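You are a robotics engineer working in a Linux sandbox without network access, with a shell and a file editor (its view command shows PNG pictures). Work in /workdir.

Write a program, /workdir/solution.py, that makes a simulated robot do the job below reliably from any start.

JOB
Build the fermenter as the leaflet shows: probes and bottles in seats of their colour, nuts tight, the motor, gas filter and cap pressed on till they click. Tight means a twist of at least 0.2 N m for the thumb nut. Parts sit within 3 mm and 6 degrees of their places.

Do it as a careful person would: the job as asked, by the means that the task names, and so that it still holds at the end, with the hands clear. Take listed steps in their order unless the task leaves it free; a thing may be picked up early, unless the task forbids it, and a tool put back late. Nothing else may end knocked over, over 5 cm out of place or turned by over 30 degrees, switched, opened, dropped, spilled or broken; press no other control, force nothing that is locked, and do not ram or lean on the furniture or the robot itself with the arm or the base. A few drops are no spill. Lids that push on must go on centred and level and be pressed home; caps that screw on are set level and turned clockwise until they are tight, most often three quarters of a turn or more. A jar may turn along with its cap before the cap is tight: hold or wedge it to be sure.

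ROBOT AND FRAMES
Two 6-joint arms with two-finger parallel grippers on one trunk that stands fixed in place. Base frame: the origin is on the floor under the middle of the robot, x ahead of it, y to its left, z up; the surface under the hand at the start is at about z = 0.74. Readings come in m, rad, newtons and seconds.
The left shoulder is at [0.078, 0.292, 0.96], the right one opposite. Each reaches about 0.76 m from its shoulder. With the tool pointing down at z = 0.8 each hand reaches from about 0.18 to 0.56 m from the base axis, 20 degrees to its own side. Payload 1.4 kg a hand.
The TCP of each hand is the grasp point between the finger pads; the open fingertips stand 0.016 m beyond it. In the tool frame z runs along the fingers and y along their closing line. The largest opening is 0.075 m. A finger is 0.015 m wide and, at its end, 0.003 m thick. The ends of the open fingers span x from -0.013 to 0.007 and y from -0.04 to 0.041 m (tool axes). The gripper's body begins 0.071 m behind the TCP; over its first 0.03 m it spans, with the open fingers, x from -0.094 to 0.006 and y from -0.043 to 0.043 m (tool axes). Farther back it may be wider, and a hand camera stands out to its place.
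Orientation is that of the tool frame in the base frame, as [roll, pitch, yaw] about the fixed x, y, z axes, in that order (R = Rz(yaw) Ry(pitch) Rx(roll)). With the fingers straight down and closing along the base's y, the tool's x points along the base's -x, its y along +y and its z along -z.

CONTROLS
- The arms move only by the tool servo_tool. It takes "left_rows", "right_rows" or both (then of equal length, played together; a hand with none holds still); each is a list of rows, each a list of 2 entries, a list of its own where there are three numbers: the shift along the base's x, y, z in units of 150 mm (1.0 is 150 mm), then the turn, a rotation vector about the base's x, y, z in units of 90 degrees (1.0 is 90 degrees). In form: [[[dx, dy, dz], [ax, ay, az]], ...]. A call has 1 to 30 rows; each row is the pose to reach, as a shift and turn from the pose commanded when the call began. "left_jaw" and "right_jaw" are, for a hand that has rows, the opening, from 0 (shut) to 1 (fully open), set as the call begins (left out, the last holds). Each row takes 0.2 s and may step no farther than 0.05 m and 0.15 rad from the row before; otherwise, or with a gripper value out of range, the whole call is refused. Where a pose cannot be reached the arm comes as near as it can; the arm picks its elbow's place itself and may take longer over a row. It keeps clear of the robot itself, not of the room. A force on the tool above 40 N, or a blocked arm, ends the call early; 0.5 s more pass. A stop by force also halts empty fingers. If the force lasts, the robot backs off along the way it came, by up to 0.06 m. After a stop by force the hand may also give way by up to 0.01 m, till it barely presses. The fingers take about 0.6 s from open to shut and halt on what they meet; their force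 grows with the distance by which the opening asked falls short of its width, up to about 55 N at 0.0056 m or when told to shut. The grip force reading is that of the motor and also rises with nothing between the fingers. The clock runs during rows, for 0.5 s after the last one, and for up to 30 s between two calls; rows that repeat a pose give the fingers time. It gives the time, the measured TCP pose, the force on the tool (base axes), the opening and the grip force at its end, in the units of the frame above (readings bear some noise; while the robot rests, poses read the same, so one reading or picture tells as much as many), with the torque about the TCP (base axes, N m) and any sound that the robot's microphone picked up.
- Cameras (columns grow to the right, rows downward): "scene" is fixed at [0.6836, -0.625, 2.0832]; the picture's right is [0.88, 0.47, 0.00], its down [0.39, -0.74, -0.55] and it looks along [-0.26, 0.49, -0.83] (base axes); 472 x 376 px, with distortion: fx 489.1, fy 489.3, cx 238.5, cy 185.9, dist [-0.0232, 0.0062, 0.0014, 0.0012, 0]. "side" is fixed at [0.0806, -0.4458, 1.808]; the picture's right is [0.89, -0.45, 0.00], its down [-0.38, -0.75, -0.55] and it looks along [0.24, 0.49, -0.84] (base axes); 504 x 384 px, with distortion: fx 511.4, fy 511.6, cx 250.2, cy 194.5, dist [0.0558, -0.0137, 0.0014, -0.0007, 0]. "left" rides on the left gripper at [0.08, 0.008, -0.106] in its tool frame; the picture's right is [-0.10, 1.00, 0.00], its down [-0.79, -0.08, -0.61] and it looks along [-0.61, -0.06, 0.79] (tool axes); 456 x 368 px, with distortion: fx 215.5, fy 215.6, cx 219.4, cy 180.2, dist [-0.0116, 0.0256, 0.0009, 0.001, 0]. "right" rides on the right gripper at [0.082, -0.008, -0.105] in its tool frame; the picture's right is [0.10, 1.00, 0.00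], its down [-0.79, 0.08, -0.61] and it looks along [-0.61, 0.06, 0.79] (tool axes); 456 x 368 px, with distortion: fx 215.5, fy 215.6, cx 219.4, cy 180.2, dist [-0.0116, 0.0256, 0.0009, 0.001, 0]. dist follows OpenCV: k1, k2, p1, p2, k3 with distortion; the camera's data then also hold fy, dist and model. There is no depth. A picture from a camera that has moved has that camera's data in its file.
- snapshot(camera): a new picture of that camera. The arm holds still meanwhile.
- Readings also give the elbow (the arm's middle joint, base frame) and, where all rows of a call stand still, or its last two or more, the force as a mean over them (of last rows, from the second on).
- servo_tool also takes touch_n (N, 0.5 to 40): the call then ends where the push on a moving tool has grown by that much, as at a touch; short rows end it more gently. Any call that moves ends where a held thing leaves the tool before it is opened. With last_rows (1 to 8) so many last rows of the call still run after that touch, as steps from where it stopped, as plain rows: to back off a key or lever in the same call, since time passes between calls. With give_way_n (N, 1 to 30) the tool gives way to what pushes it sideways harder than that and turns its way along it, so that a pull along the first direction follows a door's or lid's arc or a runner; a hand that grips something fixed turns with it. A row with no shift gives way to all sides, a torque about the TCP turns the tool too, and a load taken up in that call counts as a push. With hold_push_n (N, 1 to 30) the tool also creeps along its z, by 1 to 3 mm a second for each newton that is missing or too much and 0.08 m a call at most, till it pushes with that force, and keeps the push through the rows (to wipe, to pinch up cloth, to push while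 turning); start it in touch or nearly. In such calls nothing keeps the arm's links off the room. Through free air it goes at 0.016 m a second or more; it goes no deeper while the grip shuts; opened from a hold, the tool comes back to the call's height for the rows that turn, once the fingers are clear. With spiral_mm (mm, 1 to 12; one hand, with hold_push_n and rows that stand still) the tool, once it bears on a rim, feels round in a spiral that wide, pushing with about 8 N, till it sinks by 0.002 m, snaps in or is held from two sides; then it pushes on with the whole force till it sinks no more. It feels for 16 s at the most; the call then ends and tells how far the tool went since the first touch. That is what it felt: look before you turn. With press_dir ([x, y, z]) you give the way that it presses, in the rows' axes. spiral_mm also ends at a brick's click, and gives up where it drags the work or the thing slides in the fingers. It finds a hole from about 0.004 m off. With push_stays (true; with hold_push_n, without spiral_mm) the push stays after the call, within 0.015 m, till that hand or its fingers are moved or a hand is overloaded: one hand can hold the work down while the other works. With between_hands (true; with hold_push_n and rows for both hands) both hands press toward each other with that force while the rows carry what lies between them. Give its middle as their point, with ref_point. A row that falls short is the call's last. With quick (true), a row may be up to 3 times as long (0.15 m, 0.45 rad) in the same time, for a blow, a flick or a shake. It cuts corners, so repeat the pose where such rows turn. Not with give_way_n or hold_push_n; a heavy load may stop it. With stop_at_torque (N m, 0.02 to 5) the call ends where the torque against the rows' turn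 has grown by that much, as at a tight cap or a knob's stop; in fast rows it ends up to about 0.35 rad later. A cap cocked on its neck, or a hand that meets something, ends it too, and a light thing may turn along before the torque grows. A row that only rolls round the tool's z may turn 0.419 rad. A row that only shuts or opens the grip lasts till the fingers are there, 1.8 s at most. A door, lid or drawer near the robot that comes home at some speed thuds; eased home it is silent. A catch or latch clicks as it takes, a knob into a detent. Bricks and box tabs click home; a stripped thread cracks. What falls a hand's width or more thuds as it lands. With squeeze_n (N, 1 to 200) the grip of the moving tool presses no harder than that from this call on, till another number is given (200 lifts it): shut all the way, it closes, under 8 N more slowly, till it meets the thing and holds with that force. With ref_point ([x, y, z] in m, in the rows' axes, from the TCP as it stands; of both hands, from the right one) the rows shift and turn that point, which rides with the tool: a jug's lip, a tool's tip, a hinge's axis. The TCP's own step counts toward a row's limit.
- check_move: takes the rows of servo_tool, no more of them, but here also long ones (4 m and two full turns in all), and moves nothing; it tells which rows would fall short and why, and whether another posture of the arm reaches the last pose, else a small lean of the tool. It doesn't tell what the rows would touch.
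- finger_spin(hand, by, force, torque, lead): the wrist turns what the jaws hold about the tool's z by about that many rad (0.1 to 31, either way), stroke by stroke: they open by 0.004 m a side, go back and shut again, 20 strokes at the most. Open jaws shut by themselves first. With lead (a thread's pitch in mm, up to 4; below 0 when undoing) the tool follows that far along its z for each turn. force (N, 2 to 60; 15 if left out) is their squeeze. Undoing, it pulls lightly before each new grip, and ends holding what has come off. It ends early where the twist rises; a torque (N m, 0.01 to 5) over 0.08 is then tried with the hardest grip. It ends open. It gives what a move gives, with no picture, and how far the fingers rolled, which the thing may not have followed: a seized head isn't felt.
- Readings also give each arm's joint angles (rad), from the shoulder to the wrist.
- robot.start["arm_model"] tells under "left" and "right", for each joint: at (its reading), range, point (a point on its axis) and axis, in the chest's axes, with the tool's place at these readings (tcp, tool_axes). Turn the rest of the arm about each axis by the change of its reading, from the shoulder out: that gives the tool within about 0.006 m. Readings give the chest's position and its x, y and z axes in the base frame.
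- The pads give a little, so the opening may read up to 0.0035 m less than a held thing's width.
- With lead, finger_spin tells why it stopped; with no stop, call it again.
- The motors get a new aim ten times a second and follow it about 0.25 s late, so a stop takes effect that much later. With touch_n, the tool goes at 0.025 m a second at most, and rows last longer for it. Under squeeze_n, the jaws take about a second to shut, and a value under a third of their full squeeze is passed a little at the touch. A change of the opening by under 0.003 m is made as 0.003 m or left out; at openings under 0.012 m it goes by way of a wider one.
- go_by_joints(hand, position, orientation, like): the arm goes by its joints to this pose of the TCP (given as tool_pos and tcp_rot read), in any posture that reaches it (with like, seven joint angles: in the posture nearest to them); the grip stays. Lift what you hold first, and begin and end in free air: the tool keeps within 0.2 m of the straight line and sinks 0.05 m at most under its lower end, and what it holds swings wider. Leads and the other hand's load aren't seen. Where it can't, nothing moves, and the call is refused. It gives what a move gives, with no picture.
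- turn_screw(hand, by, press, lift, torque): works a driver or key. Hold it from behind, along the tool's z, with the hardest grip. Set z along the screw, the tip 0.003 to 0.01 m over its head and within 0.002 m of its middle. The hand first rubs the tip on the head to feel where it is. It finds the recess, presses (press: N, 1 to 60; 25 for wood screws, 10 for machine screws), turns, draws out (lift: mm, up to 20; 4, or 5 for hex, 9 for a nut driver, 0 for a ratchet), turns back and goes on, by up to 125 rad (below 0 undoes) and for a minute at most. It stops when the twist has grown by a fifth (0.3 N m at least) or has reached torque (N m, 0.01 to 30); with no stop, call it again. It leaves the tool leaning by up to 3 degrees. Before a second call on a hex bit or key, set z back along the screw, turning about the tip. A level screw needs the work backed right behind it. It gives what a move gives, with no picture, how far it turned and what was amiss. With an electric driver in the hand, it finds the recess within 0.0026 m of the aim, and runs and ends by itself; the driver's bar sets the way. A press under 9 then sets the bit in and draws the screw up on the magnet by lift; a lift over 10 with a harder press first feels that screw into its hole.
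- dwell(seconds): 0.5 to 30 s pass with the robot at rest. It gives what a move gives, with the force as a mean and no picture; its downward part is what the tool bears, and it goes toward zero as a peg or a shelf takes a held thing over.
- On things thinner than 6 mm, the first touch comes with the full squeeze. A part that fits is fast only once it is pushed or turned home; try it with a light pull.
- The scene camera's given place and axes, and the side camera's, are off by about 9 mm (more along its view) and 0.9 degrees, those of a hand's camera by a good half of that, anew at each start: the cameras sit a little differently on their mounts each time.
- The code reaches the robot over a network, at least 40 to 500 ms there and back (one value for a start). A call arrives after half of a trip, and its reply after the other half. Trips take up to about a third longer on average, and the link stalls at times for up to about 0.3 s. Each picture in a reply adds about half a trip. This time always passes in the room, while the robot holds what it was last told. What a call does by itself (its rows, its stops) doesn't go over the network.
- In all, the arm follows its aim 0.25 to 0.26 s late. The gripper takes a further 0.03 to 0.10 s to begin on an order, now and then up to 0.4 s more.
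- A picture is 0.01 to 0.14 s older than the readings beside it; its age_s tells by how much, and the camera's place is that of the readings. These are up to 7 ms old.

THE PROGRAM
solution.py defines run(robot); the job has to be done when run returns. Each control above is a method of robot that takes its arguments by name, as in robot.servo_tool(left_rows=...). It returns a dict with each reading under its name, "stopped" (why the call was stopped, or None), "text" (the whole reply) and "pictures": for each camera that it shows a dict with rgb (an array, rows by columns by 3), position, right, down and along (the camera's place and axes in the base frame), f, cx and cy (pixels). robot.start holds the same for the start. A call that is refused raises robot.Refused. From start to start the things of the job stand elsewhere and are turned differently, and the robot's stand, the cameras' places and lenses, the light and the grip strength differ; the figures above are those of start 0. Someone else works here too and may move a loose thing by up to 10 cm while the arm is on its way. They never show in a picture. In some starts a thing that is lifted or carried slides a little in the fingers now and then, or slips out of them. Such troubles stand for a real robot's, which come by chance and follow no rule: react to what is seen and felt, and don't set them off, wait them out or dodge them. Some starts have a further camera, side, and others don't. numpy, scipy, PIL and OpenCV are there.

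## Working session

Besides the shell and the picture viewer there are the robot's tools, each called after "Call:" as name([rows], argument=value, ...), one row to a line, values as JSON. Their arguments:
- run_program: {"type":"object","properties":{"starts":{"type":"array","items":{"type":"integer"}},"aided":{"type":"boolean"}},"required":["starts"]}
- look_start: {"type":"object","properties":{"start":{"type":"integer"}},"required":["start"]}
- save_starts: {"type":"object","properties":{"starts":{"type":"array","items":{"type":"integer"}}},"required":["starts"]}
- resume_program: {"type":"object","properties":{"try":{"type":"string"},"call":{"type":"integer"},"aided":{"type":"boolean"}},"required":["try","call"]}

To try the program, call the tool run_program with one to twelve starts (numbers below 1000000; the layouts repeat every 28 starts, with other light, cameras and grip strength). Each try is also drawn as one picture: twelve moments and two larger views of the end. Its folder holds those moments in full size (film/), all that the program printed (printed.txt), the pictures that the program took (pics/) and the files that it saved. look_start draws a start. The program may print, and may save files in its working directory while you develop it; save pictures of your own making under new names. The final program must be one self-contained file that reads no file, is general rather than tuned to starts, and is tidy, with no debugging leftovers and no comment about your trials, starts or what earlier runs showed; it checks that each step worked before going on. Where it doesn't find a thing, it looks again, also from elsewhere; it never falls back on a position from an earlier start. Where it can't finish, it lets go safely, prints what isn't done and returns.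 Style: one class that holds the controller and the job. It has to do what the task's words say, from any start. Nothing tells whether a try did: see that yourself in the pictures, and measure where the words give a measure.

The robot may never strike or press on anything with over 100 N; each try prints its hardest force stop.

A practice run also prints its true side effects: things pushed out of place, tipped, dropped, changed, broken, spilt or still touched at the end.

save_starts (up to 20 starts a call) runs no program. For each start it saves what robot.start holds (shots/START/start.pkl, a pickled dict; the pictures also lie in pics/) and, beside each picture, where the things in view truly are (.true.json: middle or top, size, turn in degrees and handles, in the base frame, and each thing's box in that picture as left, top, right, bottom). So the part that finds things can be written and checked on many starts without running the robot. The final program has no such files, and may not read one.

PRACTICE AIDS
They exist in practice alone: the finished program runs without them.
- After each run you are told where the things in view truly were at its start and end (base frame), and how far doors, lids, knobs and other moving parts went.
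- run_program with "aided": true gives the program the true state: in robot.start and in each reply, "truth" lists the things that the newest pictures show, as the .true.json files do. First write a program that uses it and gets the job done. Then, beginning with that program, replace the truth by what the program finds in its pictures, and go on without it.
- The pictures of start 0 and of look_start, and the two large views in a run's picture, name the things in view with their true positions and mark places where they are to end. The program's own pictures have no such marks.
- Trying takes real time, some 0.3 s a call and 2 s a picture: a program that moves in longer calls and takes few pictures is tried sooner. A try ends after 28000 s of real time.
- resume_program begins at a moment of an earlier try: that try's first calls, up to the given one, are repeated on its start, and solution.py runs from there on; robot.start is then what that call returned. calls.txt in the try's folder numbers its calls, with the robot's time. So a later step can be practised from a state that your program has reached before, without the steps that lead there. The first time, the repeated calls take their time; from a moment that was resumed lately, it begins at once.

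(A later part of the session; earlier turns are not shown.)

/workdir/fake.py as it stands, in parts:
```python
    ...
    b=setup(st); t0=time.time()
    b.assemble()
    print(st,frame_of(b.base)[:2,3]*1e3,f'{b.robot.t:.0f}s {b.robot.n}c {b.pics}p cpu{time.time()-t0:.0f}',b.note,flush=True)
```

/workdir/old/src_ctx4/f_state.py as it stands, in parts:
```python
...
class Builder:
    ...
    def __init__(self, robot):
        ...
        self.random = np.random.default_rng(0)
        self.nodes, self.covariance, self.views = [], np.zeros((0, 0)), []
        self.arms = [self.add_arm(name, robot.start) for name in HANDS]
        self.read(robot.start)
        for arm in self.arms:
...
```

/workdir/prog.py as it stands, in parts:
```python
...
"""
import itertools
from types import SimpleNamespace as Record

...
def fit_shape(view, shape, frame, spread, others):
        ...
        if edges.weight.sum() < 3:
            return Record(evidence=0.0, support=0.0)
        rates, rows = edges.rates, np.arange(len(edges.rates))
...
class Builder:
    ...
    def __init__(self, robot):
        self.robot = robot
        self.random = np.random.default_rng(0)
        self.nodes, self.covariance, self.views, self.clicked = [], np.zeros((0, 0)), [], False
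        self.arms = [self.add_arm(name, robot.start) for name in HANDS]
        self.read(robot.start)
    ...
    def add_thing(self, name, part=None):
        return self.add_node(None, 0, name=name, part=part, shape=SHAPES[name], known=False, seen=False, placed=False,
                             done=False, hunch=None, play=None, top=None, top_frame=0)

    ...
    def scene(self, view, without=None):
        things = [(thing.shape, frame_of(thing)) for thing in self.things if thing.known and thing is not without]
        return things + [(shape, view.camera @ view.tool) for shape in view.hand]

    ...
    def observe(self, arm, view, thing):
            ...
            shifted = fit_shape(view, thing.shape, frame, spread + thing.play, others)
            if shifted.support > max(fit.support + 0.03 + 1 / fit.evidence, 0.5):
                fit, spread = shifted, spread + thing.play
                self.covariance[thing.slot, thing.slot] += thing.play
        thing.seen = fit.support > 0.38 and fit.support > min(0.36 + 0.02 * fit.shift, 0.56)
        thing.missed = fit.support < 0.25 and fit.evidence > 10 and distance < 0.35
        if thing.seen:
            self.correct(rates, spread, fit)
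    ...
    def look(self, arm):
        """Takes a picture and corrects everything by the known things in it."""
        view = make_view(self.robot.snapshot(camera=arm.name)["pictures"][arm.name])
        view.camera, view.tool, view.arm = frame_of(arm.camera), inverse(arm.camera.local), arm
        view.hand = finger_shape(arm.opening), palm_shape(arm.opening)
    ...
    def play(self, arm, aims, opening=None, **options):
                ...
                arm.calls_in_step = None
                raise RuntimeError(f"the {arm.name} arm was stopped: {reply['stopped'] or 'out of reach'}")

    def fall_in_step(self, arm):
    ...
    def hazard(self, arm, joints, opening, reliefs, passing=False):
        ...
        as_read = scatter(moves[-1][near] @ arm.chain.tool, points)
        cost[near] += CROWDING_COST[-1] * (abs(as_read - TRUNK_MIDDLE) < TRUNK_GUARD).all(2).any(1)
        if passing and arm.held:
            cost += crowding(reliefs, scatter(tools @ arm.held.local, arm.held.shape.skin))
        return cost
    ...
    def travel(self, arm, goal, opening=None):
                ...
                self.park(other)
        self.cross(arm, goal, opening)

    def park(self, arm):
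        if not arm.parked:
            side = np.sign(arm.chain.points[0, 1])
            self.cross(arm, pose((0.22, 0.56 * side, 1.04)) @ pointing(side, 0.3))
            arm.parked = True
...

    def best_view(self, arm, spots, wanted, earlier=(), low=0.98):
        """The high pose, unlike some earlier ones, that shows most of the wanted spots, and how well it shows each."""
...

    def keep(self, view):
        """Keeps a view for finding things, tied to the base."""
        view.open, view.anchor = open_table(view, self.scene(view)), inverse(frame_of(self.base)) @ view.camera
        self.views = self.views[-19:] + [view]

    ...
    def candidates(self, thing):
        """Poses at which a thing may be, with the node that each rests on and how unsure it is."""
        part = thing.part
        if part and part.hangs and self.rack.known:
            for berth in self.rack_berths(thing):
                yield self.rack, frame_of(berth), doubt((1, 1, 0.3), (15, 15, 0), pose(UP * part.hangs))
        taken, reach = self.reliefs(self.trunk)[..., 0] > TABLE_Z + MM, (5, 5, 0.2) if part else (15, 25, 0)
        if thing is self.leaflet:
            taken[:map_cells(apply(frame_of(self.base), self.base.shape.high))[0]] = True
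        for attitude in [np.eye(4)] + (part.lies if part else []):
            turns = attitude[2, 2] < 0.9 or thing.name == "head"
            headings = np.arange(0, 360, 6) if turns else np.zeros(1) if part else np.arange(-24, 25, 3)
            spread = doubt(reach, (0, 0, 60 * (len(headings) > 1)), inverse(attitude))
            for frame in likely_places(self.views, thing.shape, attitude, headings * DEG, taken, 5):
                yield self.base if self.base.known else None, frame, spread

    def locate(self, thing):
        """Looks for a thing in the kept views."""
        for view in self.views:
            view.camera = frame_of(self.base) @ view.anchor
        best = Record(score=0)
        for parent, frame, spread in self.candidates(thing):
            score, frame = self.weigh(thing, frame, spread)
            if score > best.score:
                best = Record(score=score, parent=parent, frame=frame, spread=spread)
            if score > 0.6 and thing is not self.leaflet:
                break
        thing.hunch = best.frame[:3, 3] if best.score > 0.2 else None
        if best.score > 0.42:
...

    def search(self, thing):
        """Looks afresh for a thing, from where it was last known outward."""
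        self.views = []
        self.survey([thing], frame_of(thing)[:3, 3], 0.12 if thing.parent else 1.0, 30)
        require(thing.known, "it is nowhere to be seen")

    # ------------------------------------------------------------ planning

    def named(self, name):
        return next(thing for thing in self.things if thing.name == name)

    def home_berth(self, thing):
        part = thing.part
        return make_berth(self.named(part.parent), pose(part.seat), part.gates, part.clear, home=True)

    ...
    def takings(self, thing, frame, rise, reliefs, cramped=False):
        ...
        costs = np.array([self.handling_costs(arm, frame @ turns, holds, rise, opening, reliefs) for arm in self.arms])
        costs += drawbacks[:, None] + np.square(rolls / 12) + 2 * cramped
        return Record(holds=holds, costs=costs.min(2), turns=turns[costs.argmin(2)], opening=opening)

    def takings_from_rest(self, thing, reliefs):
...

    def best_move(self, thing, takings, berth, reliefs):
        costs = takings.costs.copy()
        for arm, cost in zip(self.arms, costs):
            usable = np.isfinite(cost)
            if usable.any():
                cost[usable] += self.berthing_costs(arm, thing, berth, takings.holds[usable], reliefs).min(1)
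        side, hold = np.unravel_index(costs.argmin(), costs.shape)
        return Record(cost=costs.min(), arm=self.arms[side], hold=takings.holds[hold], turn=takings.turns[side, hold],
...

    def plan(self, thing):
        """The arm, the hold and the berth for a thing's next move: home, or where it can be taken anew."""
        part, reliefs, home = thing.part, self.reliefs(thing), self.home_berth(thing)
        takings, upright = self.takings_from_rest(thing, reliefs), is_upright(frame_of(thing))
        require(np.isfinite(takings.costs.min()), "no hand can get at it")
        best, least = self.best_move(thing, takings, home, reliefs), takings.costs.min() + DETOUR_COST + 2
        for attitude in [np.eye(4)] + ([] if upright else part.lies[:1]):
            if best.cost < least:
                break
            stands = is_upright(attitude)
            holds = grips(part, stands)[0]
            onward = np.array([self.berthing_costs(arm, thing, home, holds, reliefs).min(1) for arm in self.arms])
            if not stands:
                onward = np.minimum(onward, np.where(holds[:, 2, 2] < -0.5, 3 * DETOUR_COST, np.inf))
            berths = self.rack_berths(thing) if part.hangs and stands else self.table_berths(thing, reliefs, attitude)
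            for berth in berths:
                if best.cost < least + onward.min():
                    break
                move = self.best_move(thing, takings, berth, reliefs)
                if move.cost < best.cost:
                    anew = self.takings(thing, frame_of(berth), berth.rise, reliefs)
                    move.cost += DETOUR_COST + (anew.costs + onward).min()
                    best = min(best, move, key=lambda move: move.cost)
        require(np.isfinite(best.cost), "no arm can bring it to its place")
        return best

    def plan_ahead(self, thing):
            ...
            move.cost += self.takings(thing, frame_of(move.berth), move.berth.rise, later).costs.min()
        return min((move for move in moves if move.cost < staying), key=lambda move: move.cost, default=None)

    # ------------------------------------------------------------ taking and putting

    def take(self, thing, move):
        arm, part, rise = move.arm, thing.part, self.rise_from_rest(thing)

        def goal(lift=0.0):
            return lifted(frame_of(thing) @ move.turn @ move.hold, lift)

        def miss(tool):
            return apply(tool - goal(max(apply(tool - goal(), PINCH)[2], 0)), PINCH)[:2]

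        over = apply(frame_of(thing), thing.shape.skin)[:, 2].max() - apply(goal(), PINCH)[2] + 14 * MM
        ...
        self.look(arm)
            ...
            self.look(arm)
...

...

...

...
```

View /workdir/v/a.png

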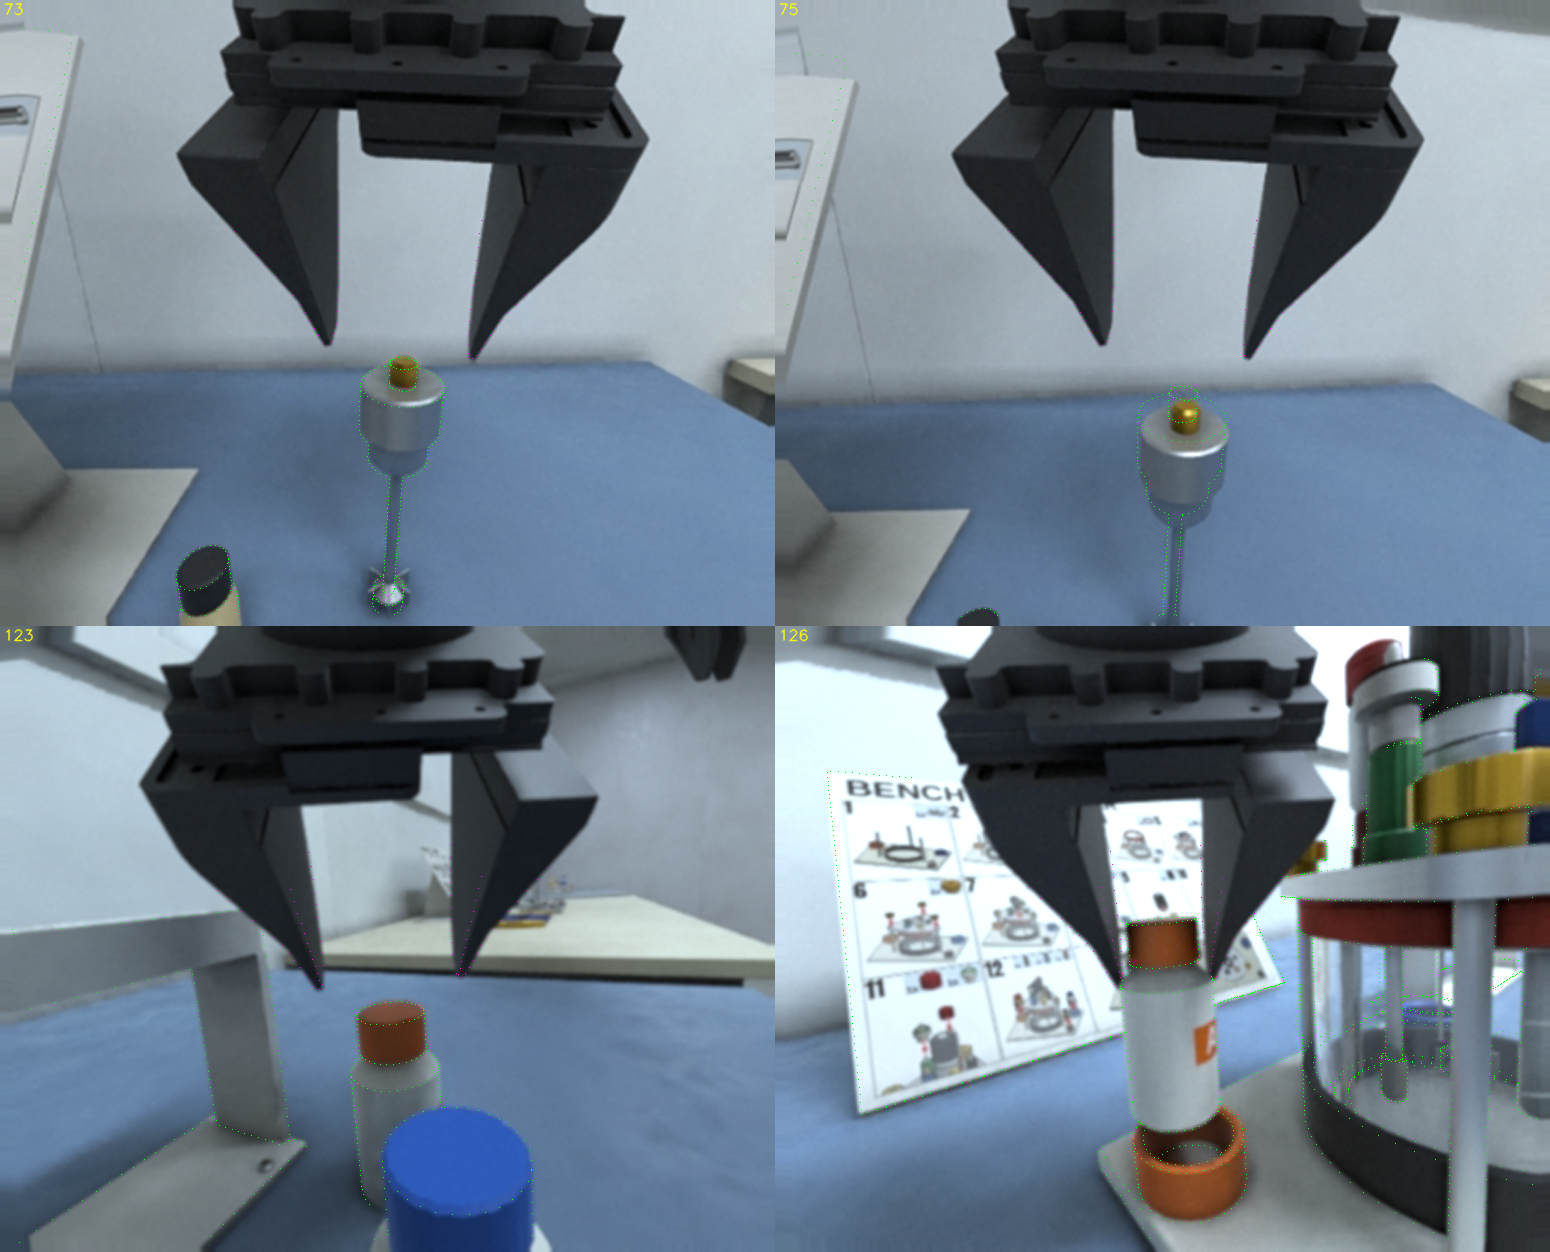

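```bash
cd /workdir && cp -r src old/src_ctx5 && cat > /tmp/e1.py <<'E'
import sys; sys.path.insert(0,'/workdir')
from ed import *
rep('import itertools\n','import contextlib\nimport itertools\n')
rep('''TRUNK_MIDDLE, TRUNK_GUARD = (0, 0, 0.828), (0.168, 0.455, 0.035)
''','''TRUNK_MIDDLE, TRUNK_GUARD = (0, 0, 0.828), (0.169, 0.456, 0.036)
TRUNK_VEIL = make_shape(blocks=[(box(-85, 167, -454, 454, 55, 121), "void")])
SIGHT_LINE = np.linspace((70, 0, -88), (18, 0, -8), 9) * MM
''')
put('''
def finger_back(z):
    """Where the back of a finger is, in mm along the tool's x, at so many mm along its z."""
    return np.interp(z, (-44, -38, -25, -12, 0, 10, 16), (-94, -68, -43, -29, -18, -11, -3))
''','palm_shape')
rep('''        back = np.interp(z, (-44, -38, -25, -12, 0, 10, 16), (-94, -68, -43, -29, -18, -11, -3))
        thickness = np.interp(z, (-50, -12, 16), (23.5, 7.3, 2.3))
''','''        back, thickness = finger_back(z), np.interp(z, (-50, -12, 16), (23.5, 7.3, 2.3))
''')
rep('''    "cap": make_shape([stack((11.85, 17.2, "red"))]),''','''    "cap": make_shape([(0, 0, [(0, 12, "maroon"), (6.3, 12, "maroon"), (6.3, 0, "maroon"), (11.85, 0, "red"),
                               (11.85, 17.2, "red"), (0, 17.2, "red")])]),''')
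s=open('/workdir/src/e_parts.py').read()
a=s.index('def step(name'); b=s.index('def make_berth')
s=s[:a]+'''def resting(shape, slope):
    """The pose, on a level surface, of a shape that touches it with its axis at a slope in degrees."""
    turn = pose(turn=(0, (90 - slope) * DEG, 0))
    return pose((-apply(turn, shape.centre)[0], 0, -apply(turn, shape.points)[:, 2].min())) @ turn


def step(name, parent, seat, gates, pinch, width, wall=0, tilts=(-20, 50), weight=0.2, push=4, lies=(), hangs=0,
         spare=18, release=7, clear=0, drop=0, aim=0.3, keyed=False, loose=False):
    """One step of the leaflet.

    seat: where the part's foot ends, in the frame of its parent.
    gates: the narrow places on the way there, as (height on the part, height on the parent).
    pinch, width, wall: the height, thickness and distance from the axis of what the fingers take.
    tilts: how far the hand may lean against the axis of the standing part.
    push: the force with which it is pressed home; over 10 N, it has to click.
    lies: the slopes of its axis at which it can rest, other than upright.
    hangs: the height of the collar by which it hangs in the rack.
    spare, release: how much wider than the part the fingers open to take it and to let it go.
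    clear: a height on the parent that the part has to pass over.
    drop: how far it slides by itself at the end, where the fingers can't follow.
    aim: how exactly it has to meet a gate.
    keyed, loose: whether it fits one way round only, and whether it has to be centred in a wide seat.
    """
    return Record(name=name, parent=parent, seat=np.array(seat) * MM, gates=np.array(gates) * MM, pinch=pinch * MM,
                  width=width * MM, wall=wall * MM, tilts=tilts, weight=weight, push=push, hangs=hangs * MM,
                  spare=spare * MM, release=release * MM, clear=clear * MM, drop=drop * MM, aim=aim * MM,
                  keyed=keyed, loose=loose, lies=[resting(SHAPES[name], slope) for slope in lies])


def probe_step(name, paint, collar, pinch, slope, width=17.6):
    return step(name, "head", (*PORTS[paint], PORT_TOP - collar), [(0, PORT_TOP)], pinch, width, tilts=(-20, 55),
                hangs=collar, lies=[slope])


LEAFLET = [
    step("vessel", "base", (0, 0, DECK), [(0, 41)], 98, 6, wall=55.5, tilts=(-10, 40), weight=3.6, lies=[0],
         clear=POST_TOP, aim=0.8, loose=True),
    step("cage", "vessel", (0, 0, 5), [(0, 105)], 93, 5.5, wall=46.8, tilts=(-10, 55), weight=0.6, lies=[0], drop=21,
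         release=4, aim=1.2, loose=True),
    step("ring", "vessel", (0, 0, 93), [(0, 105)], 17, 11, wall=57.4, tilts=(-10, 35)),
    step("head", "base", (0, 0, 123.8), [(0, POST_TOP)], 30, 37.7, tilts=(0, 35), weight=3.3, spare=4.5, release=4.5,
         aim=0.5, keyed=True),
    *[step("nut", "base", (*post, 141.4), [(0, POST_TOP)], 18, 27, lies=[29, 0, -90]) for post in POSTS],
    step("stirrer", "head", (0, 0, BOSS_TOP - 112.4), [(0, BOSS_TOP), (96.5, BOSS_TOP)], 129, 36, weight=0.8,
         hangs=112.4, lies=[4], aim=0.4),
    probe_step("yellow probe", "yellow", 90.5, 115, 4),
    probe_step("green tube", "green", 106.4, 132, 2.3),
    probe_step("black tube", "black", 108.4, 128, 3),
    probe_step("blue probe", "blue", 100.5, 128, 2.2),
    step("motor", "stirrer", (0, 0, 134), [(0, 144)], 42, 39.5, weight=1.0, push=28, lies=[0, -90]),
    probe_step("condenser", "red", 24.3, 86, 0, width=22),
    step("cap", "condenser", (0, 0, 89.4), [(0, 100)], 16, 23.7, push=28, lies=[0, -90]),
    step("filter", "green tube", (0, 0, 135.7), [(0, 146)], 21, 26, push=28, lies=[20, 0, -42]),
    step("acid bottle", "base", (*SEATS["orange"], DECK), [(0, 34.1)], 74.5, 27, weight=0.5, lies=[0]),
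    step("alkali bottle", "base", (*SEATS["blue"], DECK), [(0, 34.1)], 74.5, 27, weight=0.5, lies=[0]),
    step("vial", "base", (*SEATS["black"], DECK), [(0, 34.1)], 62, 19.5, lies=[0]),
]
SQUEEZE = 40
THREAD_PITCH, THREAD_LENGTH = 1.25 * MM, 7.6 * MM
TIGHT_TWIST, SLIPPING_TWIST = 0.4, 0.3
SEARCH_ORDER = ["base", "rack", "leaflet", "condenser", "yellow probe", "green tube", "blue probe", "black tube",
                "ring", "head", "vessel", "cage", "acid bottle", "alkali bottle", "motor", "stirrer", "vial", "filter",
                "cap", "nut"]


def grips(part, upright):
    """The poses of the tool in a part's frame in which it can be held, and the drawback of each."""
    tilts = range(part.tilts[0], part.tilts[1] + 1, 5) if upright else range(-180, 180, 6)
    sides = (-part.wall, part.wall) if part.wall else (0,)
    headings = range(0, 360, 18) if part.keyed else (0,)
    pinch = part.pinch if upright else part.pinch - 3 * MM
    choices = list(itertools.product(tilts, (0,) if upright else (0, 4, 8), sides, headings))
    tools = np.array([pose((0, side, pinch)) @ pointing(heading * DEG, tilt * DEG) @ pose(-PINCH - UP * shy * MM)
                      for tilt, shy, side, heading in choices])
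    drawbacks = np.array([min(((tilt - 8) / 18) ** 2, 5) + shy / 3 for tilt, shy, _, _ in choices])
    x, y, z = np.moveaxis(scatter(inverse(tools), SHAPES[part.name].points) / MM, -1, 0)
    fouled = (x < 7) & (x > finger_back(z) - 1) & (z < np.where(abs(y) > part.width / MM / 2 + 2.5, 17, -48))
    usable = upright | ~fouled.any(1)
    return tools[usable], drawbacks[usable]


'''+s[b:]
open('/workdir/src/e_parts.py','w').write(s)

# state
rep('''        self.nodes, self.covariance, self.views, self.clicked = [], np.zeros((0, 0)), [], False
''','''        self.nodes, self.covariance, self.views = [], np.zeros((0, 0)), []
        self.clicked, self.whim = False, 0
''')
rep('''known=False, seen=False, placed=False,
                             done=False, hunch''','''known=False, seen=False, missed=False,
                             placed=False, done=False, hunch''')
rep('''        return things + [(shape, view.camera @ view.tool) for shape in view.hand]''','''        veil = [] if without is self.trunk else [(TRUNK_VEIL, frame_of(self.trunk))]
        return things + veil + [(shape, view.camera @ view.tool) for shape in view.hand]''')
rep('''            if shifted.support > max(fit.support + 0.03 + 1 / fit.evidence, 0.5):
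''','''            oddness = shifted.move @ np.linalg.solve(spread + thing.play, shifted.move)
            if shifted.support > max(fit.support + 0.02 + 1 / fit.evidence + min(0.007 * oddness, 0.1), 0.44):
''')
rep('return Record(evidence=0.0, support=0.0)','return Record(move=move, evidence=0.0, support=0.0)')
rep('''        thing.seen = fit.support > 0.38 and fit.support > min(0.36 + 0.02 * fit.shift, 0.56)
        thing.missed = fit.support < 0.25 and fit.evidence > 10 and distance < 0.35
''','''        thing.seen = fit.support > 0.36 and fit.support > min(0.34 + 0.02 * fit.shift, 0.54)
        thing.missed = not thing.seen and fit.evidence > 14
''')
rep('''        view = make_view(self.robot.snapshot(camera=arm.name)["pictures"][arm.name])
''','''        reply = self.robot.snapshot(camera=arm.name)
        self.read(reply)
        view = make_view(reply["pictures"][arm.name])
''')
# motion
rep('''                raise RuntimeError(f"the {arm.name} arm was stopped: {reply['stopped'] or 'out of reach'}")
''','''                require(not reply["stopped"], reply["stopped"])
                break
''')
rep('''        cost[near] += CROWDING_COST[-1] * (abs(as_read - TRUNK_MIDDLE) < TRUNK_GUARD).all(2).any(1)
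        if passing and arm.held:
''','''        room = (abs(as_read - TRUNK_MIDDLE) - TRUNK_GUARD).max(2).min(1)
        cost[near] += np.where(room < 0, CROWDING_COST[-1], np.interp(room, (0, 15 * MM), (6, 0)))
        if not passing:
            cost += np.minimum(crowding(reliefs, scatter(tools, SIGHT_LINE)) / 10, 2.5)
        elif arm.held:
''')
rep('''        self.cross(arm, goal, opening)

    def park''','''        self.cross(arm, goal, opening)
        if length((frame_of(arm.tool) - goal)[:3, 3]) > 30 * MM:
            self.cross(arm, goal, opening)
        require(length((frame_of(arm.tool) - goal)[:3, 3]) < 40 * MM, "the arm fell short")

    def park''')
# search
put('''
    def inspect(self, thing, unlike=None):
        """Takes a close look at a thing, from another side than some earlier view."""
        middle, reliefs = apply(frame_of(thing), thing.shape.centre), self.reliefs()
        heading, tilt, roll, distance = self.random.uniform((-2.8, 0.1, -0.5, 0.05), (2.8, 0.9, 0.5, 0.22), (900, 4)).T
        tools = pose(middle) @ pointing(heading, tilt) @ hinge((1, 0, 0), roll)
        tools[:, :3, 3] -= tools[:, :3, 2] * (distance + thing.shape.reach)[:, None]
        cameras, top = tools @ self.arms[0].camera.local, np.r_[middle[:2], heights_at(reliefs[..., 3], middle)]
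        costs = 25 * distance - 20 * visibility(cameras, top[None], self.reliefs(thing)[..., 0])[:, 0]
        if unlike:
            costs -= 6 * length(unit(cameras[:, :3, 3] - middle) - unit(unlike.camera[:3, 3] - middle))
        costs = costs + [self.awkwardness(arm, tools, FULL_OPENING, reliefs, True) + arm.parked for arm in self.arms]
        require(np.isfinite(costs.min()), "no camera can get near it")
        side, best = np.unravel_index(costs.argmin(), costs.shape)
        self.travel(self.arms[side], tools[best], FULL_OPENING)
        return self.look(self.arms[side])
''','best_view')
rep('''    def keep(self, view):
        """Keeps a view for finding things, tied to the base."""
        view.open, view.anchor = open_table(view, self.scene(view)), inverse(frame_of(self.base)) @ view.camera
''','''    def keep(self, view, sought=None):
        """Keeps a view for finding things, tied to the base."""
        view.open, view.anchor = open_table(view, self.scene(view, sought)), inverse(frame_of(self.base)) @ view.camera
''')
rep('''            turns = attitude[2, 2] < 0.9 or thing.name == "head"
            headings = np.arange(0, 360, 6) if turns else np.zeros(1) if part else np.arange(-24, 25, 3)
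            spread = doubt(reach, (0, 0, 60 * (len(headings) > 1)), inverse(attitude))
''','''            lying, sway = abs(attitude[2, 2]) < 0.9, 1.3 / thing.shape.reach
            headings = np.arange(-24, 25, 3) if not part else np.arange(0, 360, 6 if lying or part.keyed else 360)
            turn = (0, sway, max(60, 5 * sway)) if lying else (0, 0, 60 * (len(headings) > 1))
            spread = doubt(reach, turn, inverse(attitude))
''')
rep('''                yield self.base if self.base.known else None, frame, spread

    def locate(self, thing):
        """Looks for a thing in the kept views."""
''','''                yield self.base if self.base.known else None, frame, spread

    def tumbles(self, thing):
        """The ways in which a small thing can rest where it is, as candidates."""
        spot = pose((*apply(frame_of(thing), thing.shape.centre)[:2], TABLE_Z))
        for attitude in [np.eye(4)] + thing.part.lies:
            lying = abs(attitude[2, 2]) < 0.9
            spread = doubt((3, 3, 0.3), (0, 60 * lying, 200 * lying), inverse(attitude))
            for heading in range(0, 360, 30 if lying else 360):
                yield self.base, spot @ hinge(UP, heading * DEG) @ attitude, spread

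    def locate(self, thing, candidates=None):
        """Looks for a thing in the kept views."""
''')
rep('''in self.candidates(thing):''','''in candidates or self.candidates(thing):''')
rep('''if score > 0.6 and thing is not self.leaflet:''','''if score > 0.6 and thing is not self.leaflet and not candidates:''')
put('''
    def search(self, thing):
        """Looks afresh for a thing, from where it was last known outward, and closely at how a small one rests."""
        self.views = []
        self.survey([thing], frame_of(thing)[:3, 3], 0.12 if thing.parent else 1.0, 30)
        require(thing.known, "it is nowhere to be seen")
        if len(thing.part.lies) > 1:
            self.views, view = [], None
            for _ in range(2):
                view = self.inspect(thing, view)
                self.keep(view, thing)
            thing.known = False
            require(self.locate(thing, self.tumbles(thing)), "what looked like it is something else")
''')

# job
rep('''        costs += drawbacks[:, None] + np.square(rolls / 12) + 2 * cramped
''','''        costs += drawbacks[:, None] + np.square(rolls / 12) + 2 * cramped
        costs += self.whim * (1 + np.cos(3 * spins * DEG + self.random.uniform(0, 2 * np.pi, (2, 1, 1))))
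''')
put('''
    def plan(self, thing):
        """The arm, the hold and the berth for a thing's next move: home, or where it can be taken anew."""
        part, reliefs, home = thing.part, self.reliefs(thing), self.home_berth(thing)
        takings, uprightness = self.takings_from_rest(thing, reliefs), frame_of(thing)[2, 2]
        best, least = self.best_move(thing, takings, home, reliefs), takings.costs.min() + DETOUR_COST + 2
        attitudes = [np.eye(4), *part.lies[:1], resting(thing.shape, -20)]
        for attitude in attitudes[:1 + (uprightness < 0.9) + (uprightness < -0.5)]:
            if best.cost <= least:
                break
            stands = is_upright(attitude)
            holds = grips(part, stands)[0]
            onward = np.array([self.berthing_costs(arm, thing, home, holds, reliefs).min(1) for arm in self.arms])
            if not stands:
                onward = np.minimum(onward, DETOUR_COST * np.where(holds[:, 2, 2] < -0.5, 3, 6))
            berths = self.rack_berths(thing) if part.hangs and stands else self.table_berths(thing, reliefs, attitude)
            for berth in berths:
                if best.cost < least + onward.min():
                    break
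                move = self.best_move(thing, takings, berth, reliefs)
                if move.cost < best.cost:
                    anew = self.takings(thing, frame_of(berth), berth.rise, reliefs)
                    move.cost += DETOUR_COST + (anew.costs + onward).min()
                    best = cheapest([best, move])
        return best
''')
rep('''        return min((move for move in moves if move.cost < staying), key=lambda move: move.cost, default=None)
''','''        return cheapest(move for move in moves if move.cost < staying)

    def plan_fishing(self, nut):
        """A move that sets the tip of a probe into the bore of a nut, and the berth to which it then draws the nut."""
        reliefs, frame, ends = self.reliefs(nut), frame_of(nut), []
        for distance, angle in itertools.product((0.05, 0.08, 0.12, 0.17), range(0, 360, 20)):
            end = pose((*polar(distance, angle), 0)) @ frame
            if heights_at(reliefs[..., 4], np.linspace(frame, end, 20)[3:, :3, 3]).max() < TABLE_Z + MM:
                berth = make_berth(None, pose((*end[:2, 3], TABLE_Z + 6 * MM)))
                ends.append(Record(berth=berth, cost=self.takings(nut, end, RUNG, reliefs).costs.min() + 40 * distance))
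        bore = make_berth(None, pose((*frame[:2, 3], TABLE_Z + 6 * MM)), [(0, TABLE_Z + nut.shape.height)])
        bore.parent, bore.local = nut, inverse(frame) @ bore.local
        moves = []
        for probe in (thing for thing in map(self.named, ("yellow probe", "black tube")) if thing.known):
            reliefs = self.reliefs(probe)
            takings = self.takings_from_rest(probe, reliefs)
            for end in sorted(ends, key=lambda end: end.cost)[:6]:
                move = self.best_move(probe, takings, bore, reliefs, end.berth)
                moves.append(Record(probe=probe, move=move, end=end.berth, cost=move.cost + end.cost))
        return cheapest(moves)
''')
rep('''    def best_move(self, thing, takings, berth, reliefs):
        costs = takings.costs.copy()
        for arm, cost in zip(self.arms, costs):
            usable = np.isfinite(cost)
            if usable.any():
                cost[usable] += self.berthing_costs(arm, thing, berth, takings.holds[usable], reliefs).min(1)
''','''    def best_move(self, thing, takings, berth, reliefs, *further):
        costs = takings.costs.copy()
        for (arm, cost), stop in itertools.product(zip(self.arms, costs), [berth, *further]):
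            usable = np.isfinite(cost)
            if usable.any():
                cost[usable] += self.berthing_costs(arm, thing, stop, takings.holds[usable], reliefs).min(1)
''')
put('''
def cheapest(choices):
    """The choice of least cost, or None if none will do."""
    return min((choice for choice in choices if choice.cost < np.inf), key=lambda choice: choice.cost, default=None)
''','require')
rep('best = cheapest([best, move])','best = cheapest([best, move]) or best')
E
python /tmp/e1.py && cat > /tmp/e2.py <<'E'
import sys; sys.path.insert(0,'/workdir')
from ed import *
put('''
    def take(self, thing, move):
        arm, part, rise = move.arm, thing.part, self.rise_from_rest(thing)

        def goal(lift=0.0):
            return lifted(frame_of(thing) @ move.turn @ move.hold, lift)

        def excess(tool):
            return apply(tool - goal(), PINCH)[2]

        def miss(tool):
            return apply(tool - goal(max(excess(tool), 0)), PINCH)[:2]

        over = apply(frame_of(thing), thing.shape.skin)[:, 2].max() - apply(goal(), PINCH)[2] + 14 * MM
        self.travel(arm, goal(over + 22 * MM), move.opening)
        self.look(arm)
        require(not thing.missed, "it is not where it was")
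        if move.opening < part.width + 10 * MM:
            self.slide(arm, goal(over + 3 * MM))
            self.look(arm)
            self.steer(arm, miss, 0.7 * MM)
        self.slide(arm, goal(), 7 * MM)
        if abs(excess(frame_of(arm.tool))) > 1.8 * MM:
            self.dip(arm, PINCH, excess(frame_of(arm.tool)))
        require(excess(frame_of(arm.tool)) < 6 * MM, "the fingers met something")
        self.steer(arm, miss, MM)
        if abs(excess(frame_of(arm.tool))) > 2.5 * MM:
            self.dip(arm, PINCH, excess(frame_of(arm.tool)))
        self.set_jaws(arm, 0, SQUEEZE)
        require(self.is_gripped(arm, thing) and arm.opening < part.width + 3 * MM, "the fingers missed it")
        slip = pose(-PINCH) @ inverse(frame_of(arm.tool)) @ goal() @ pose(PINCH)
        pinch = pose(PINCH + slip[:3, 3] * (1, 0, 1), rotation_vector(slip) * (0, 1, 0))
        local = pinch @ inverse(move.hold @ pose(PINCH))
        self.attach(thing, arm.tool, local, doubt(0.7, 25, move.hold @ pose(PINCH)))
        arm.held, thing.play = thing, doubt((3, 0.5, 3), (30, 90, 30), move.hold @ pose(PINCH))
        self.lift(arm, rise)

    def lift(self, arm, rise):
        """Lifts what was just gripped, out from under the trunk if need be, and eases it off where it catches."""
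        outward = np.clip(0.18 - apply(frame_of(arm.held), arm.held.shape.skin)[:, 0].min(), 0, 0.06)
        clear = pose((outward, 0, rise)) @ frame_of(arm.tool)
        self.slide(arm, clear, 15 * MM, free=False)
        for aside in 2 * TRIALS[2:6]:
            if clear[2, 3] - frame_of(arm.tool)[2, 3] > 14 * MM:
                self.slide(arm, pose((*aside, -4 * MM)) @ frame_of(arm.tool), free=False)
                self.slide(arm, pose((*aside, 0)) @ clear, 6 * MM, free=False)
        self.check_hold(arm)
''')
put('''
    def put(self, arm, berth):
        self.bring(arm, berth)
        self.thread(arm, berth, lambda: self.seat(arm, berth))
        self.let_go(arm, berth)

    def spin_costs(self, arm, berth):
        """The cost of each spin at which the held part can be set into a berth, with some allowance for its hold."""
        holds = np.array([raised(inverse(arm.held.local), lift) for lift in (0, 3 * MM)])
        costs = self.berthing_costs(arm, arm.held, berth, holds, self.reliefs()).min(0)
        require(np.isfinite(costs.min()), "it can't be put there as it is held")
        return costs

    def bring(self, arm, berth):
        berth.spin, self.clicked = SPINS[self.spin_costs(arm, berth).argmin()], False
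        self.travel(arm, self.tool_over(berth, arm.held, berth.rise))
        self.check_hold(arm)

    def thread(self, arm, berth, finish):
        """Takes the held part through the gates of a berth, the last one again and again till a finish succeeds."""
        for gate in berth.gates:
            entries = (self.enter(arm, berth, *gate, trial) for trial in range(len(TRIALS)))
            require(any(entered and (gate is not berth.gates[-1] or finish()) for entered in entries),
                    "it would not go in")
        require(berth.gates or finish(), "something is in the way")
''')
put('''
    def dip(self, arm, spot, depth):
        """Lowers a point of the tool by the shoulder alone."""
        swing = -depth / joint_rates(arm.chain, arm.joints, spot)[SHOULDER, 2] * np.eye(6)[SHOULDER]
        shares = np.r_[np.linspace(0, 1, int(abs(depth) / (4 * MM)) + 2)[1:], 1, 1]
        self.play(arm, self.aims_for(arm, arm.joints, np.sign(swing)) + np.outer(shares, swing))
'''.replace('swing','change'))
rep('''        return self.clicked if push > 10 else self.place_in(berth, thing)[2] < 2.5 * MM
''','''        return self.clicked if push > 10 else self.place_in(berth, thing)[2] < (2.5 if berth.gates else 8) * MM
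''')
put('''
    def press(self, arm, force):
        """Pushes the held part straight down, harder each time, up to a force or a click. The soft arm has to
        be aimed so far beyond the part that the robot may take it for blocked, which does no harm."""
        for push in np.linspace(0, force, int(force / 9) + 2)[1:]:
            if not self.clicked:
                ways = np.linalg.solve(joint_rates(arm.chain, arm.joints, PINCH).T, (0, 0, -1, 0, 0, 0))
                aim = self.aims_for(arm, arm.joints, np.clip(ways, -1, 1), push)
                with contextlib.suppress(RuntimeError):
                    self.play(arm, [*np.linspace(arm.aim, aim, 4)[1:], aim])
        self.play(arm, [arm.joints])
''')
rep('''        arm.held, thing.play = None, doubt(3, (30, 30, 30 * part.keyed), pose(UP * part.pinch))
''','''        arm.held, thing.placed = None, berth.home
        thing.play = doubt(3, (30, 30, 30 * part.keyed), pose(UP * part.pinch))
''')
rep('''        local = inverse(frame_of(berth.parent)) @ raised(frame_of(thing), -fall)
''','''        local = inverse(frame_of(berth.parent)) @ raised(frame_of(thing), -fall)
        if not berth.gates:
            local = pose((*local[:2, 3], berth.local[2, 3]), berth.local[:3, :3]) @ hinge(UP, berth.spin)
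''')
rep('''thing.shape.height - part.pinch + 35 * MM), free=False)
        self.look(arm)
''','''thing.shape.height - part.pinch + 35 * MM), free=False)
        self.look(arm)
        if not berth.home and (thing.missed or local[2, 2] < -0.1):
            self.lose(thing)

    def stow(self, arm):
        """Puts what a hand holds away, in the rack or on the table."""
        thing, reliefs = arm.held, self.reliefs()
        takings = self.takings_from_rest(thing, reliefs)
        upright = self.rack_berths(thing) if thing.part.hangs else self.table_berths(thing, reliefs)
        for berths in [upright] + [self.table_berths(thing, reliefs, attitude) for attitude in thing.part.lies]:
            move = cheapest(self.best_move(thing, takings, berth, reliefs) for berth in berths)
            if move:
                return self.put(arm, move.berth)
        raise RuntimeError(f"there is no place for the {thing.name}")
''')
rep('''    def plan_stroke(self, nut):''','''    def fish(self, nut):
        """Draws a nut that no hand can get at into the open, with the tip of a probe in its bore."""
        fishing = self.plan_fishing(nut)
        require(fishing, "no hand can get at it")
        probe, arm, bore, end = fishing.probe, fishing.move.arm, fishing.move.berth, fishing.end
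        self.take(probe, fishing.move)
        self.bring(arm, bore)
        self.thread(arm, bore, lambda: True)
        self.dip(arm, probe.local[:3, 3], self.place_in(bore, probe)[2])
        end.spin = SPINS[(self.spin_costs(arm, end) + 8 * abs(wrap(SPINS - bore.spin))).argmin()]
        self.slide(arm, self.tool_over(end, probe, 0), 6 * MM, free=False)
        drawn = pose((*self.place_in(bore, probe)[:2], 0)) @ frame_of(nut)
        self.attach(nut, self.base, inverse(frame_of(self.base)) @ drawn, doubt((3, 3, 0.3), 1))
        self.slide(arm, raised(frame_of(arm.tool), bore.rise), free=False)
        self.check_hold(arm)
        self.stow(arm)
        self.lose(nut)

    def plan_stroke(self, nut):''')
rep('''        best = min(strokes, key=lambda stroke: stroke.cost)
        require(np.isfinite(best.cost), "no arm can turn it")
        return best
''','''        require(cheapest(strokes), "no arm can turn it")
        return cheapest(strokes)
''')
put('''
    def screw(self, nut, turns, pace, squeeze):
        """Turns a nut clockwise stroke by stroke, feeling its twist after each angle of pace. Returns whether it
        became tight: the twist, of which the wrist's friction makes up to 0.1 N m, is high or stays fairly high."""
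        stroke, berth = self.plan_stroke(nut), self.home_berth(nut)
        arm, opening = stroke.arm, nut.part.width + 12 * MM
        strokes = int(np.ceil(2 * np.pi * turns / stroke.sweep))
        first, last = stroke.middle + np.pi * turns / strokes * np.array([1, -1])

        def tools(start, end):
            spins = np.linspace(start, end, int(abs(end - start) / 0.36) + 2)
            return raised(frame_of(berth), self.place_in(berth, nut)[2]) @ hinge(UP, spins) @ stroke.hold

        self.travel(arm, raised(tools(first, last)[0], 30 * MM), opening)
        self.look(arm)
        self.slide(arm, tools(first, last)[0], 7 * MM)
        spin, twists, tight = first, [0], False
        while strokes and not tight:
            if spin == last:
                self.turn(arm, tools(last, first), opening, squeeze_n=200)
                spin = first
            end = spin - pace if spin - last > 1.4 * pace else last
            self.turn(arm, tools(spin, end), 0 if spin == first else None, squeeze_n=squeeze)
            nut.local = raised(nut.local, THREAD_PITCH * (end - spin) / (2 * np.pi))
            twists.append(arm.moment[2])
            tight = twists[-1] > TIGHT_TWIST or sum(twist > SLIPPING_TWIST for twist in twists[-8:]) > 5
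            spin, strokes = end, strokes - (end == last)
            pace = 0.18 if twists[-1] > 0.16 and pace < 1 else pace
        self.set_jaws(arm, opening)
        self.slide(arm, raised(frame_of(arm.tool), 30 * MM), free=False)
        self.covariance[nut.slot, nut.slot] += doubt((0.3, 0.3, 2), 5)
        self.look(arm)
        return tight

    def tighten(self, nuts):
        """Tightens the nuts in turn, and once more since each eases the others."""
        for pace, nut in itertools.product((0.45, 0.18), nuts):
            require(self.screw(nut, 3, pace, SQUEEZE), "it does not get tight")
''')
put('''
    def recover(self, thing):
        """Gets the hands clear after a mishap and sees whether a thing is still held, still in its place, or lost."""
        for arm in self.arms:
            if arm.held and not self.is_gripped(arm, arm.held):
                self.lose(arm.held)
                arm.held = None
            if not arm.parked and not arm.held:
                self.withdraw(arm, thing)
            if not arm.parked:
                self.look(arm)
                if thing.known and not thing.seen and not thing.placed and not arm.held:
                    self.lose(thing)
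            if arm.held and arm.held is not thing:
                self.stow(arm)

    def withdraw(self, arm, thing=None):
        """Opens a hand a little and lifts it off a thing."""
        self.set_jaws(arm, min(arm.opening + 5 * MM, FULL_OPENING))
        rungs = self.ladder(arm, frame_of(arm.tool), arm.opening, self.reliefs(thing))[0]
        self.glide(arm, rungs[:3], 20 * MM, free=False)

    def persist(self, thing, action):
        """Does something to a thing. Whenever it goes wrong, starts over from what the cameras show, a little
        differently each time."""
        for attempt in range(ATTEMPTS):
            self.whim = max(attempt - 1, 0) / 2
            try:
                if attempt:
                    self.recover(thing)
                return action(thing)
            except self.troubles as trouble:
                print(f"{thing.name}: {trouble}")
        raise RuntimeError(f"gave up on the {thing.name}")

    def set_aside(self, thing):
        if not thing.known:
            self.search(thing)
        move = self.plan_ahead(thing)
        if move:
            self.carry(thing, move)
        for arm in self.arms:
            if arm.held:
                self.stow(arm)

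    def check_seat(self, thing):
        """Sees whether a part that was felt to go home still sits there now that the fingers are off it."""
        view = None
        for _ in range(3):
            if not thing.seen:
                view = self.inspect(thing, view)
        place = inverse(frame_of(self.home_berth(thing))) @ frame_of(thing)
        offset = length(apply(place, thing.shape.centre) - thing.shape.centre)
        thing.placed = not thing.missed and offset < 4.5 * MM and place[2, 2] > np.cos(5 * DEG)
        if thing.missed:
            self.lose(thing)

    def bring_home(self, thing):
        for _ in range(6):
            if thing.placed:
                return
            if not thing.known:
                self.search(thing)
            move = self.plan(thing)
            if np.isfinite(move.cost):
                self.carry(thing, move)
            else:
                require(thing.name == "nut" and abs(frame_of(thing)[2, 2]) > 0.9, "no arm can bring it to its place")
                self.fish(thing)
            if thing.placed and not self.clicked and not thing.part.drop:
                self.check_seat(thing)
        require(thing.placed, "it does not sit in its place")

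    def fit(self, thing):
        self.bring_home(thing)
        if thing.name == "nut":
            self.run_down(thing)
            nuts = [other for other in self.parts if other.name == "nut"]
            if thing is nuts[-1]:
                self.tighten(nuts)
        thing.done = True
''')
put('''
    def retire(self):
        """Puts down whatever is still held and takes both hands clear."""
        for arm in sorted(self.arms, key=lambda arm: not arm.held):
            for _ in range(3):
                with contextlib.suppress(*self.troubles):
                    if arm.held and self.is_gripped(arm, arm.held):
                        self.stow(arm)
            with contextlib.suppress(*self.troubles):
                if arm.held:
                    self.lose(arm.held)
                    arm.held = None
                if not arm.parked:
                    self.withdraw(arm)
                    self.park(arm)

    def build(self):
        try:
            self.prepare()
            self.assemble()
        except self.troubles as trouble:
            print(f"Stopped: {trouble}")
        self.retire()
        undone = [thing.name for thing in self.parts if not thing.done]
        print("Not done: " + ", ".join(undone) if undone else "The fermenter is built.")
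''','assemble')
rep('''        self.robot = robot
''','''        self.robot, self.troubles = robot, (RuntimeError, ValueError, robot.Refused)
''')
rep('''        part = thing.part
        if part and part.hangs and self.rack.known:
''','''        part = thing.part
        if part and thing.parent and (part.parent == "base" or self.named(part.parent).placed):
            home = self.home_berth(thing)
            yield home.parent, frame_of(home), doubt((2, 2, 4), (40, 40, 0), pose(thing.shape.centre))
        if part and part.hangs and self.rack.known:
''')
E
python /tmp/e2.py && ./mk.sh && cat fake.py
```

```text
"""offline planner smoke test: fake.py 'range(28)'"""
import os; os.environ["OPENBLAS_NUM_THREADS"]="1"
import sys,pickle,time,traceback
from prog import *
from lay import truth
np.set_printoptions(precision=1,suppress=True,linewidth=200)
TRUE={'vessel':'culture vessel','cage':'baffle cage','ring':'sealing ring','head':'fermenter head','nut':'thumb nut','stirrer':'stirrer','green tube':'green gas tube','black tube':'black sampling tube','blue probe':'blue acidity probe','yellow probe':'yellow temperature probe','motor':'stirrer motor','condenser':'red condenser','filter':'gas filter','acid bottle':'acid bottle','alkali bottle':'alkali bottle','vial':'inoculum vial'}
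LAG=np.array([0.004, 0.018, 0.012, 0.011, 0.011, 0.011])
class Fake:
    class Refused(Exception): pass
    def __init__(s,st):
        s.start=pickle.load(open(f'shots/{st}/start.pkl','rb')); s.ch={h:make_chain(s.start['arm_model'][h],s.start['chest position']) for h in HANDS}
        s.q={h:s.ch[h].at.copy() for h in HANDS}; s.aim=dict(s.q); s.op={h:.075 for h in HANDS}; s.t=0; s.n=0; s.m=0
    def reply(s):
        o=dict(stopped=None,text='click',time_s=s.t); s.n+=1
        for h in HANDS:
            T=forward(s.ch[h],s.q[h]); o.update({h+'_tool_pos':T[:3,3],h+'_tcp_rot':Rotation.from_matrix(T[:3,:3]).as_euler('xyz'),h+'_joint angles':np.insert(s.q[h],2,0),h+'_opening':s.op[h],h+'_ft_force':[0,0,0],h+'_moment':[0,0,0]})
        return o
    def go_by_joints(s,hand,position,orientation,like=None):
        s.aim[hand]=backward(s.ch[hand],pose(position,Rotation.from_euler('xyz',orientation).as_matrix())); return s.reply()
    def servo_tool(s,**k):
        for h in HANDS:
            if h+'_rows' in k:
                T0=P=forward(s.ch[h],s.aim[h]); assert 1<=len(k[h+'_rows'])<=30
                for d,w in k[h+'_rows']:
                    T=pose(T0[:3,3]+np.array(d)*.15,pose(turn=np.array(w)*np.pi/2)[:3,:3]@T0[:3,:3]); S=inverse(P)@T; P=T; m=3 if k.get('quick') else 1
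                    assert length(S[:3,3])<=.05*m and length(rotation_vector(S))<=.15*m
                    s.aim[h]=backward(s.ch[h],T); s.q[h]=np.clip(s.q[h],s.aim[h]-LAG,s.aim[h]+LAG); s.t+=.2
                if h+'_jaw' in k: s.op[h]=k[h+'_jaw']*.075 or s.width
        s.t+=.8; return s.reply()
class B(Builder):
    pics=0; worst=0
    def look(s,arm,*a,**k):
        s.pics+=1
        for t in s.things: t.seen=True; t.missed=False
    def aims_for(s,arm,joints,ways=0.,push=0.): return joints+ways*LAG
    def press(s,*a): s.clicked=True
    def tighten(s,nuts): pass
    def run_down(s,thing):
        m=s.plan_stroke(thing); s.note+=f'T{m.arm.name[0]}{m.sweep/DEG:.0f}'; thing.local=raised(thing.local,-.0075)
    def glide(s,arm,path,stride,opening=None,*a,**k):
        if stride>.03:
            R=even_rows(arm.chain,[arm.joints,*path],.01); h=s.hazard(arm,R,(opening or arm.opening),s.reliefs(),True)
            if h.max()>=20: s.note+=f' !{h.max():.0f}[{arm.name[0]} {arm.held and arm.held.name} {h.argmax()}/{len(h)} {s.tools_at(arm,R[h.argmax()])[:3,3]*1e3} op{(opening or arm.opening)*1e3:.0f}]'
        return super().glide(arm,path,stride,opening,*a,**k)
    def carry(s,thing,m):
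        s.robot.width=thing.part.width
        if m.cost>SHOW or not m.berth.home: s.note+=f" {thing.name[:3]}{m.arm.name[0].upper()}{np.arccos(-m.hold[2,2])/DEG:.0f}:{m.cost:.0f}{'' if m.berth.home else '>'}"
        return super().carry(thing,m)
    def persist(s,p,action):
        try: action(p)
        except RuntimeError as e:
            s.note+=f' FAIL({p.name}: {e})'; h=s.home_berth(p); s.attach(p,h.parent,h.local,0); p.done=p.placed=True
            for a in s.arms: a.held=None
SHOW=12
def setup(st):
    b=B(Fake(st)); b.note=''; T=truth(st); B0=np.array([t for t in T if 'yellow' in t['name']][0]['centre'])+(-.10025,.24835,-.09)
    b.base.local=pose(B0); b.attach(b.rack,b.base,pose((.10025,-.24835,0)),0); b.attach(b.leaflet,b.base,pose((.245,.07 if st!=3 and max(t['centre'][0]-B0[0] for t in T if t['centre'][1]>B0[1])<.2 else 0,0)),0)
    b.base.known=b.rack.known=b.leaflet.known=True
    for p in sorted(b.parts,key=lambda p:p.name in('motor','cap','filter')):
        t=next((t for t in T if t['name']==TRUE.get(p.name)),None)
        if t:
            T.remove(t); F=pose((*t['centre'][:2],t['foot_top_z'][0]))
            if p.name=='head': F=F@hinge(UP,(t['yaw']+90)*DEG)@pose((-.0136,0,0))
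            if t['tilt']>45: F=pose((*t['centre'][:2],.74))@hinge(UP,(t['yaw']-90)*DEG)@pose((p.part.pinch/2-p.shape.height/2,0,0))@p.part.lies[0]
        else:
            R=b.reliefs()[...,-1]
            while 1:
                F=pose(B0+b.random.uniform((-.17,-.5,0),(.2,.1,0)))
                if heights_at(R,F[:3,3]+np.array([[.015,0,0],[-.015,0,0],[0,.015,0],[0,-.015,0]])).max()<.741: break
        par=b.rack if F[2,3]>.75 and F[2,2]>.9 else b.base; b.attach(p,par,inverse(frame_of(par))@F,0); p.known=True
    return b
if __name__=='__main__':
  for st in eval(sys.argv[1]):
    b=setup(st); t0=time.time()
    b.assemble()
    print(st,frame_of(b.base)[:2,3]*1e3,f'{b.robot.t:.0f}s {b.robot.n}c {b.pics}p cpu{time.time()-t0:.0f}',b.note,flush=True)
```

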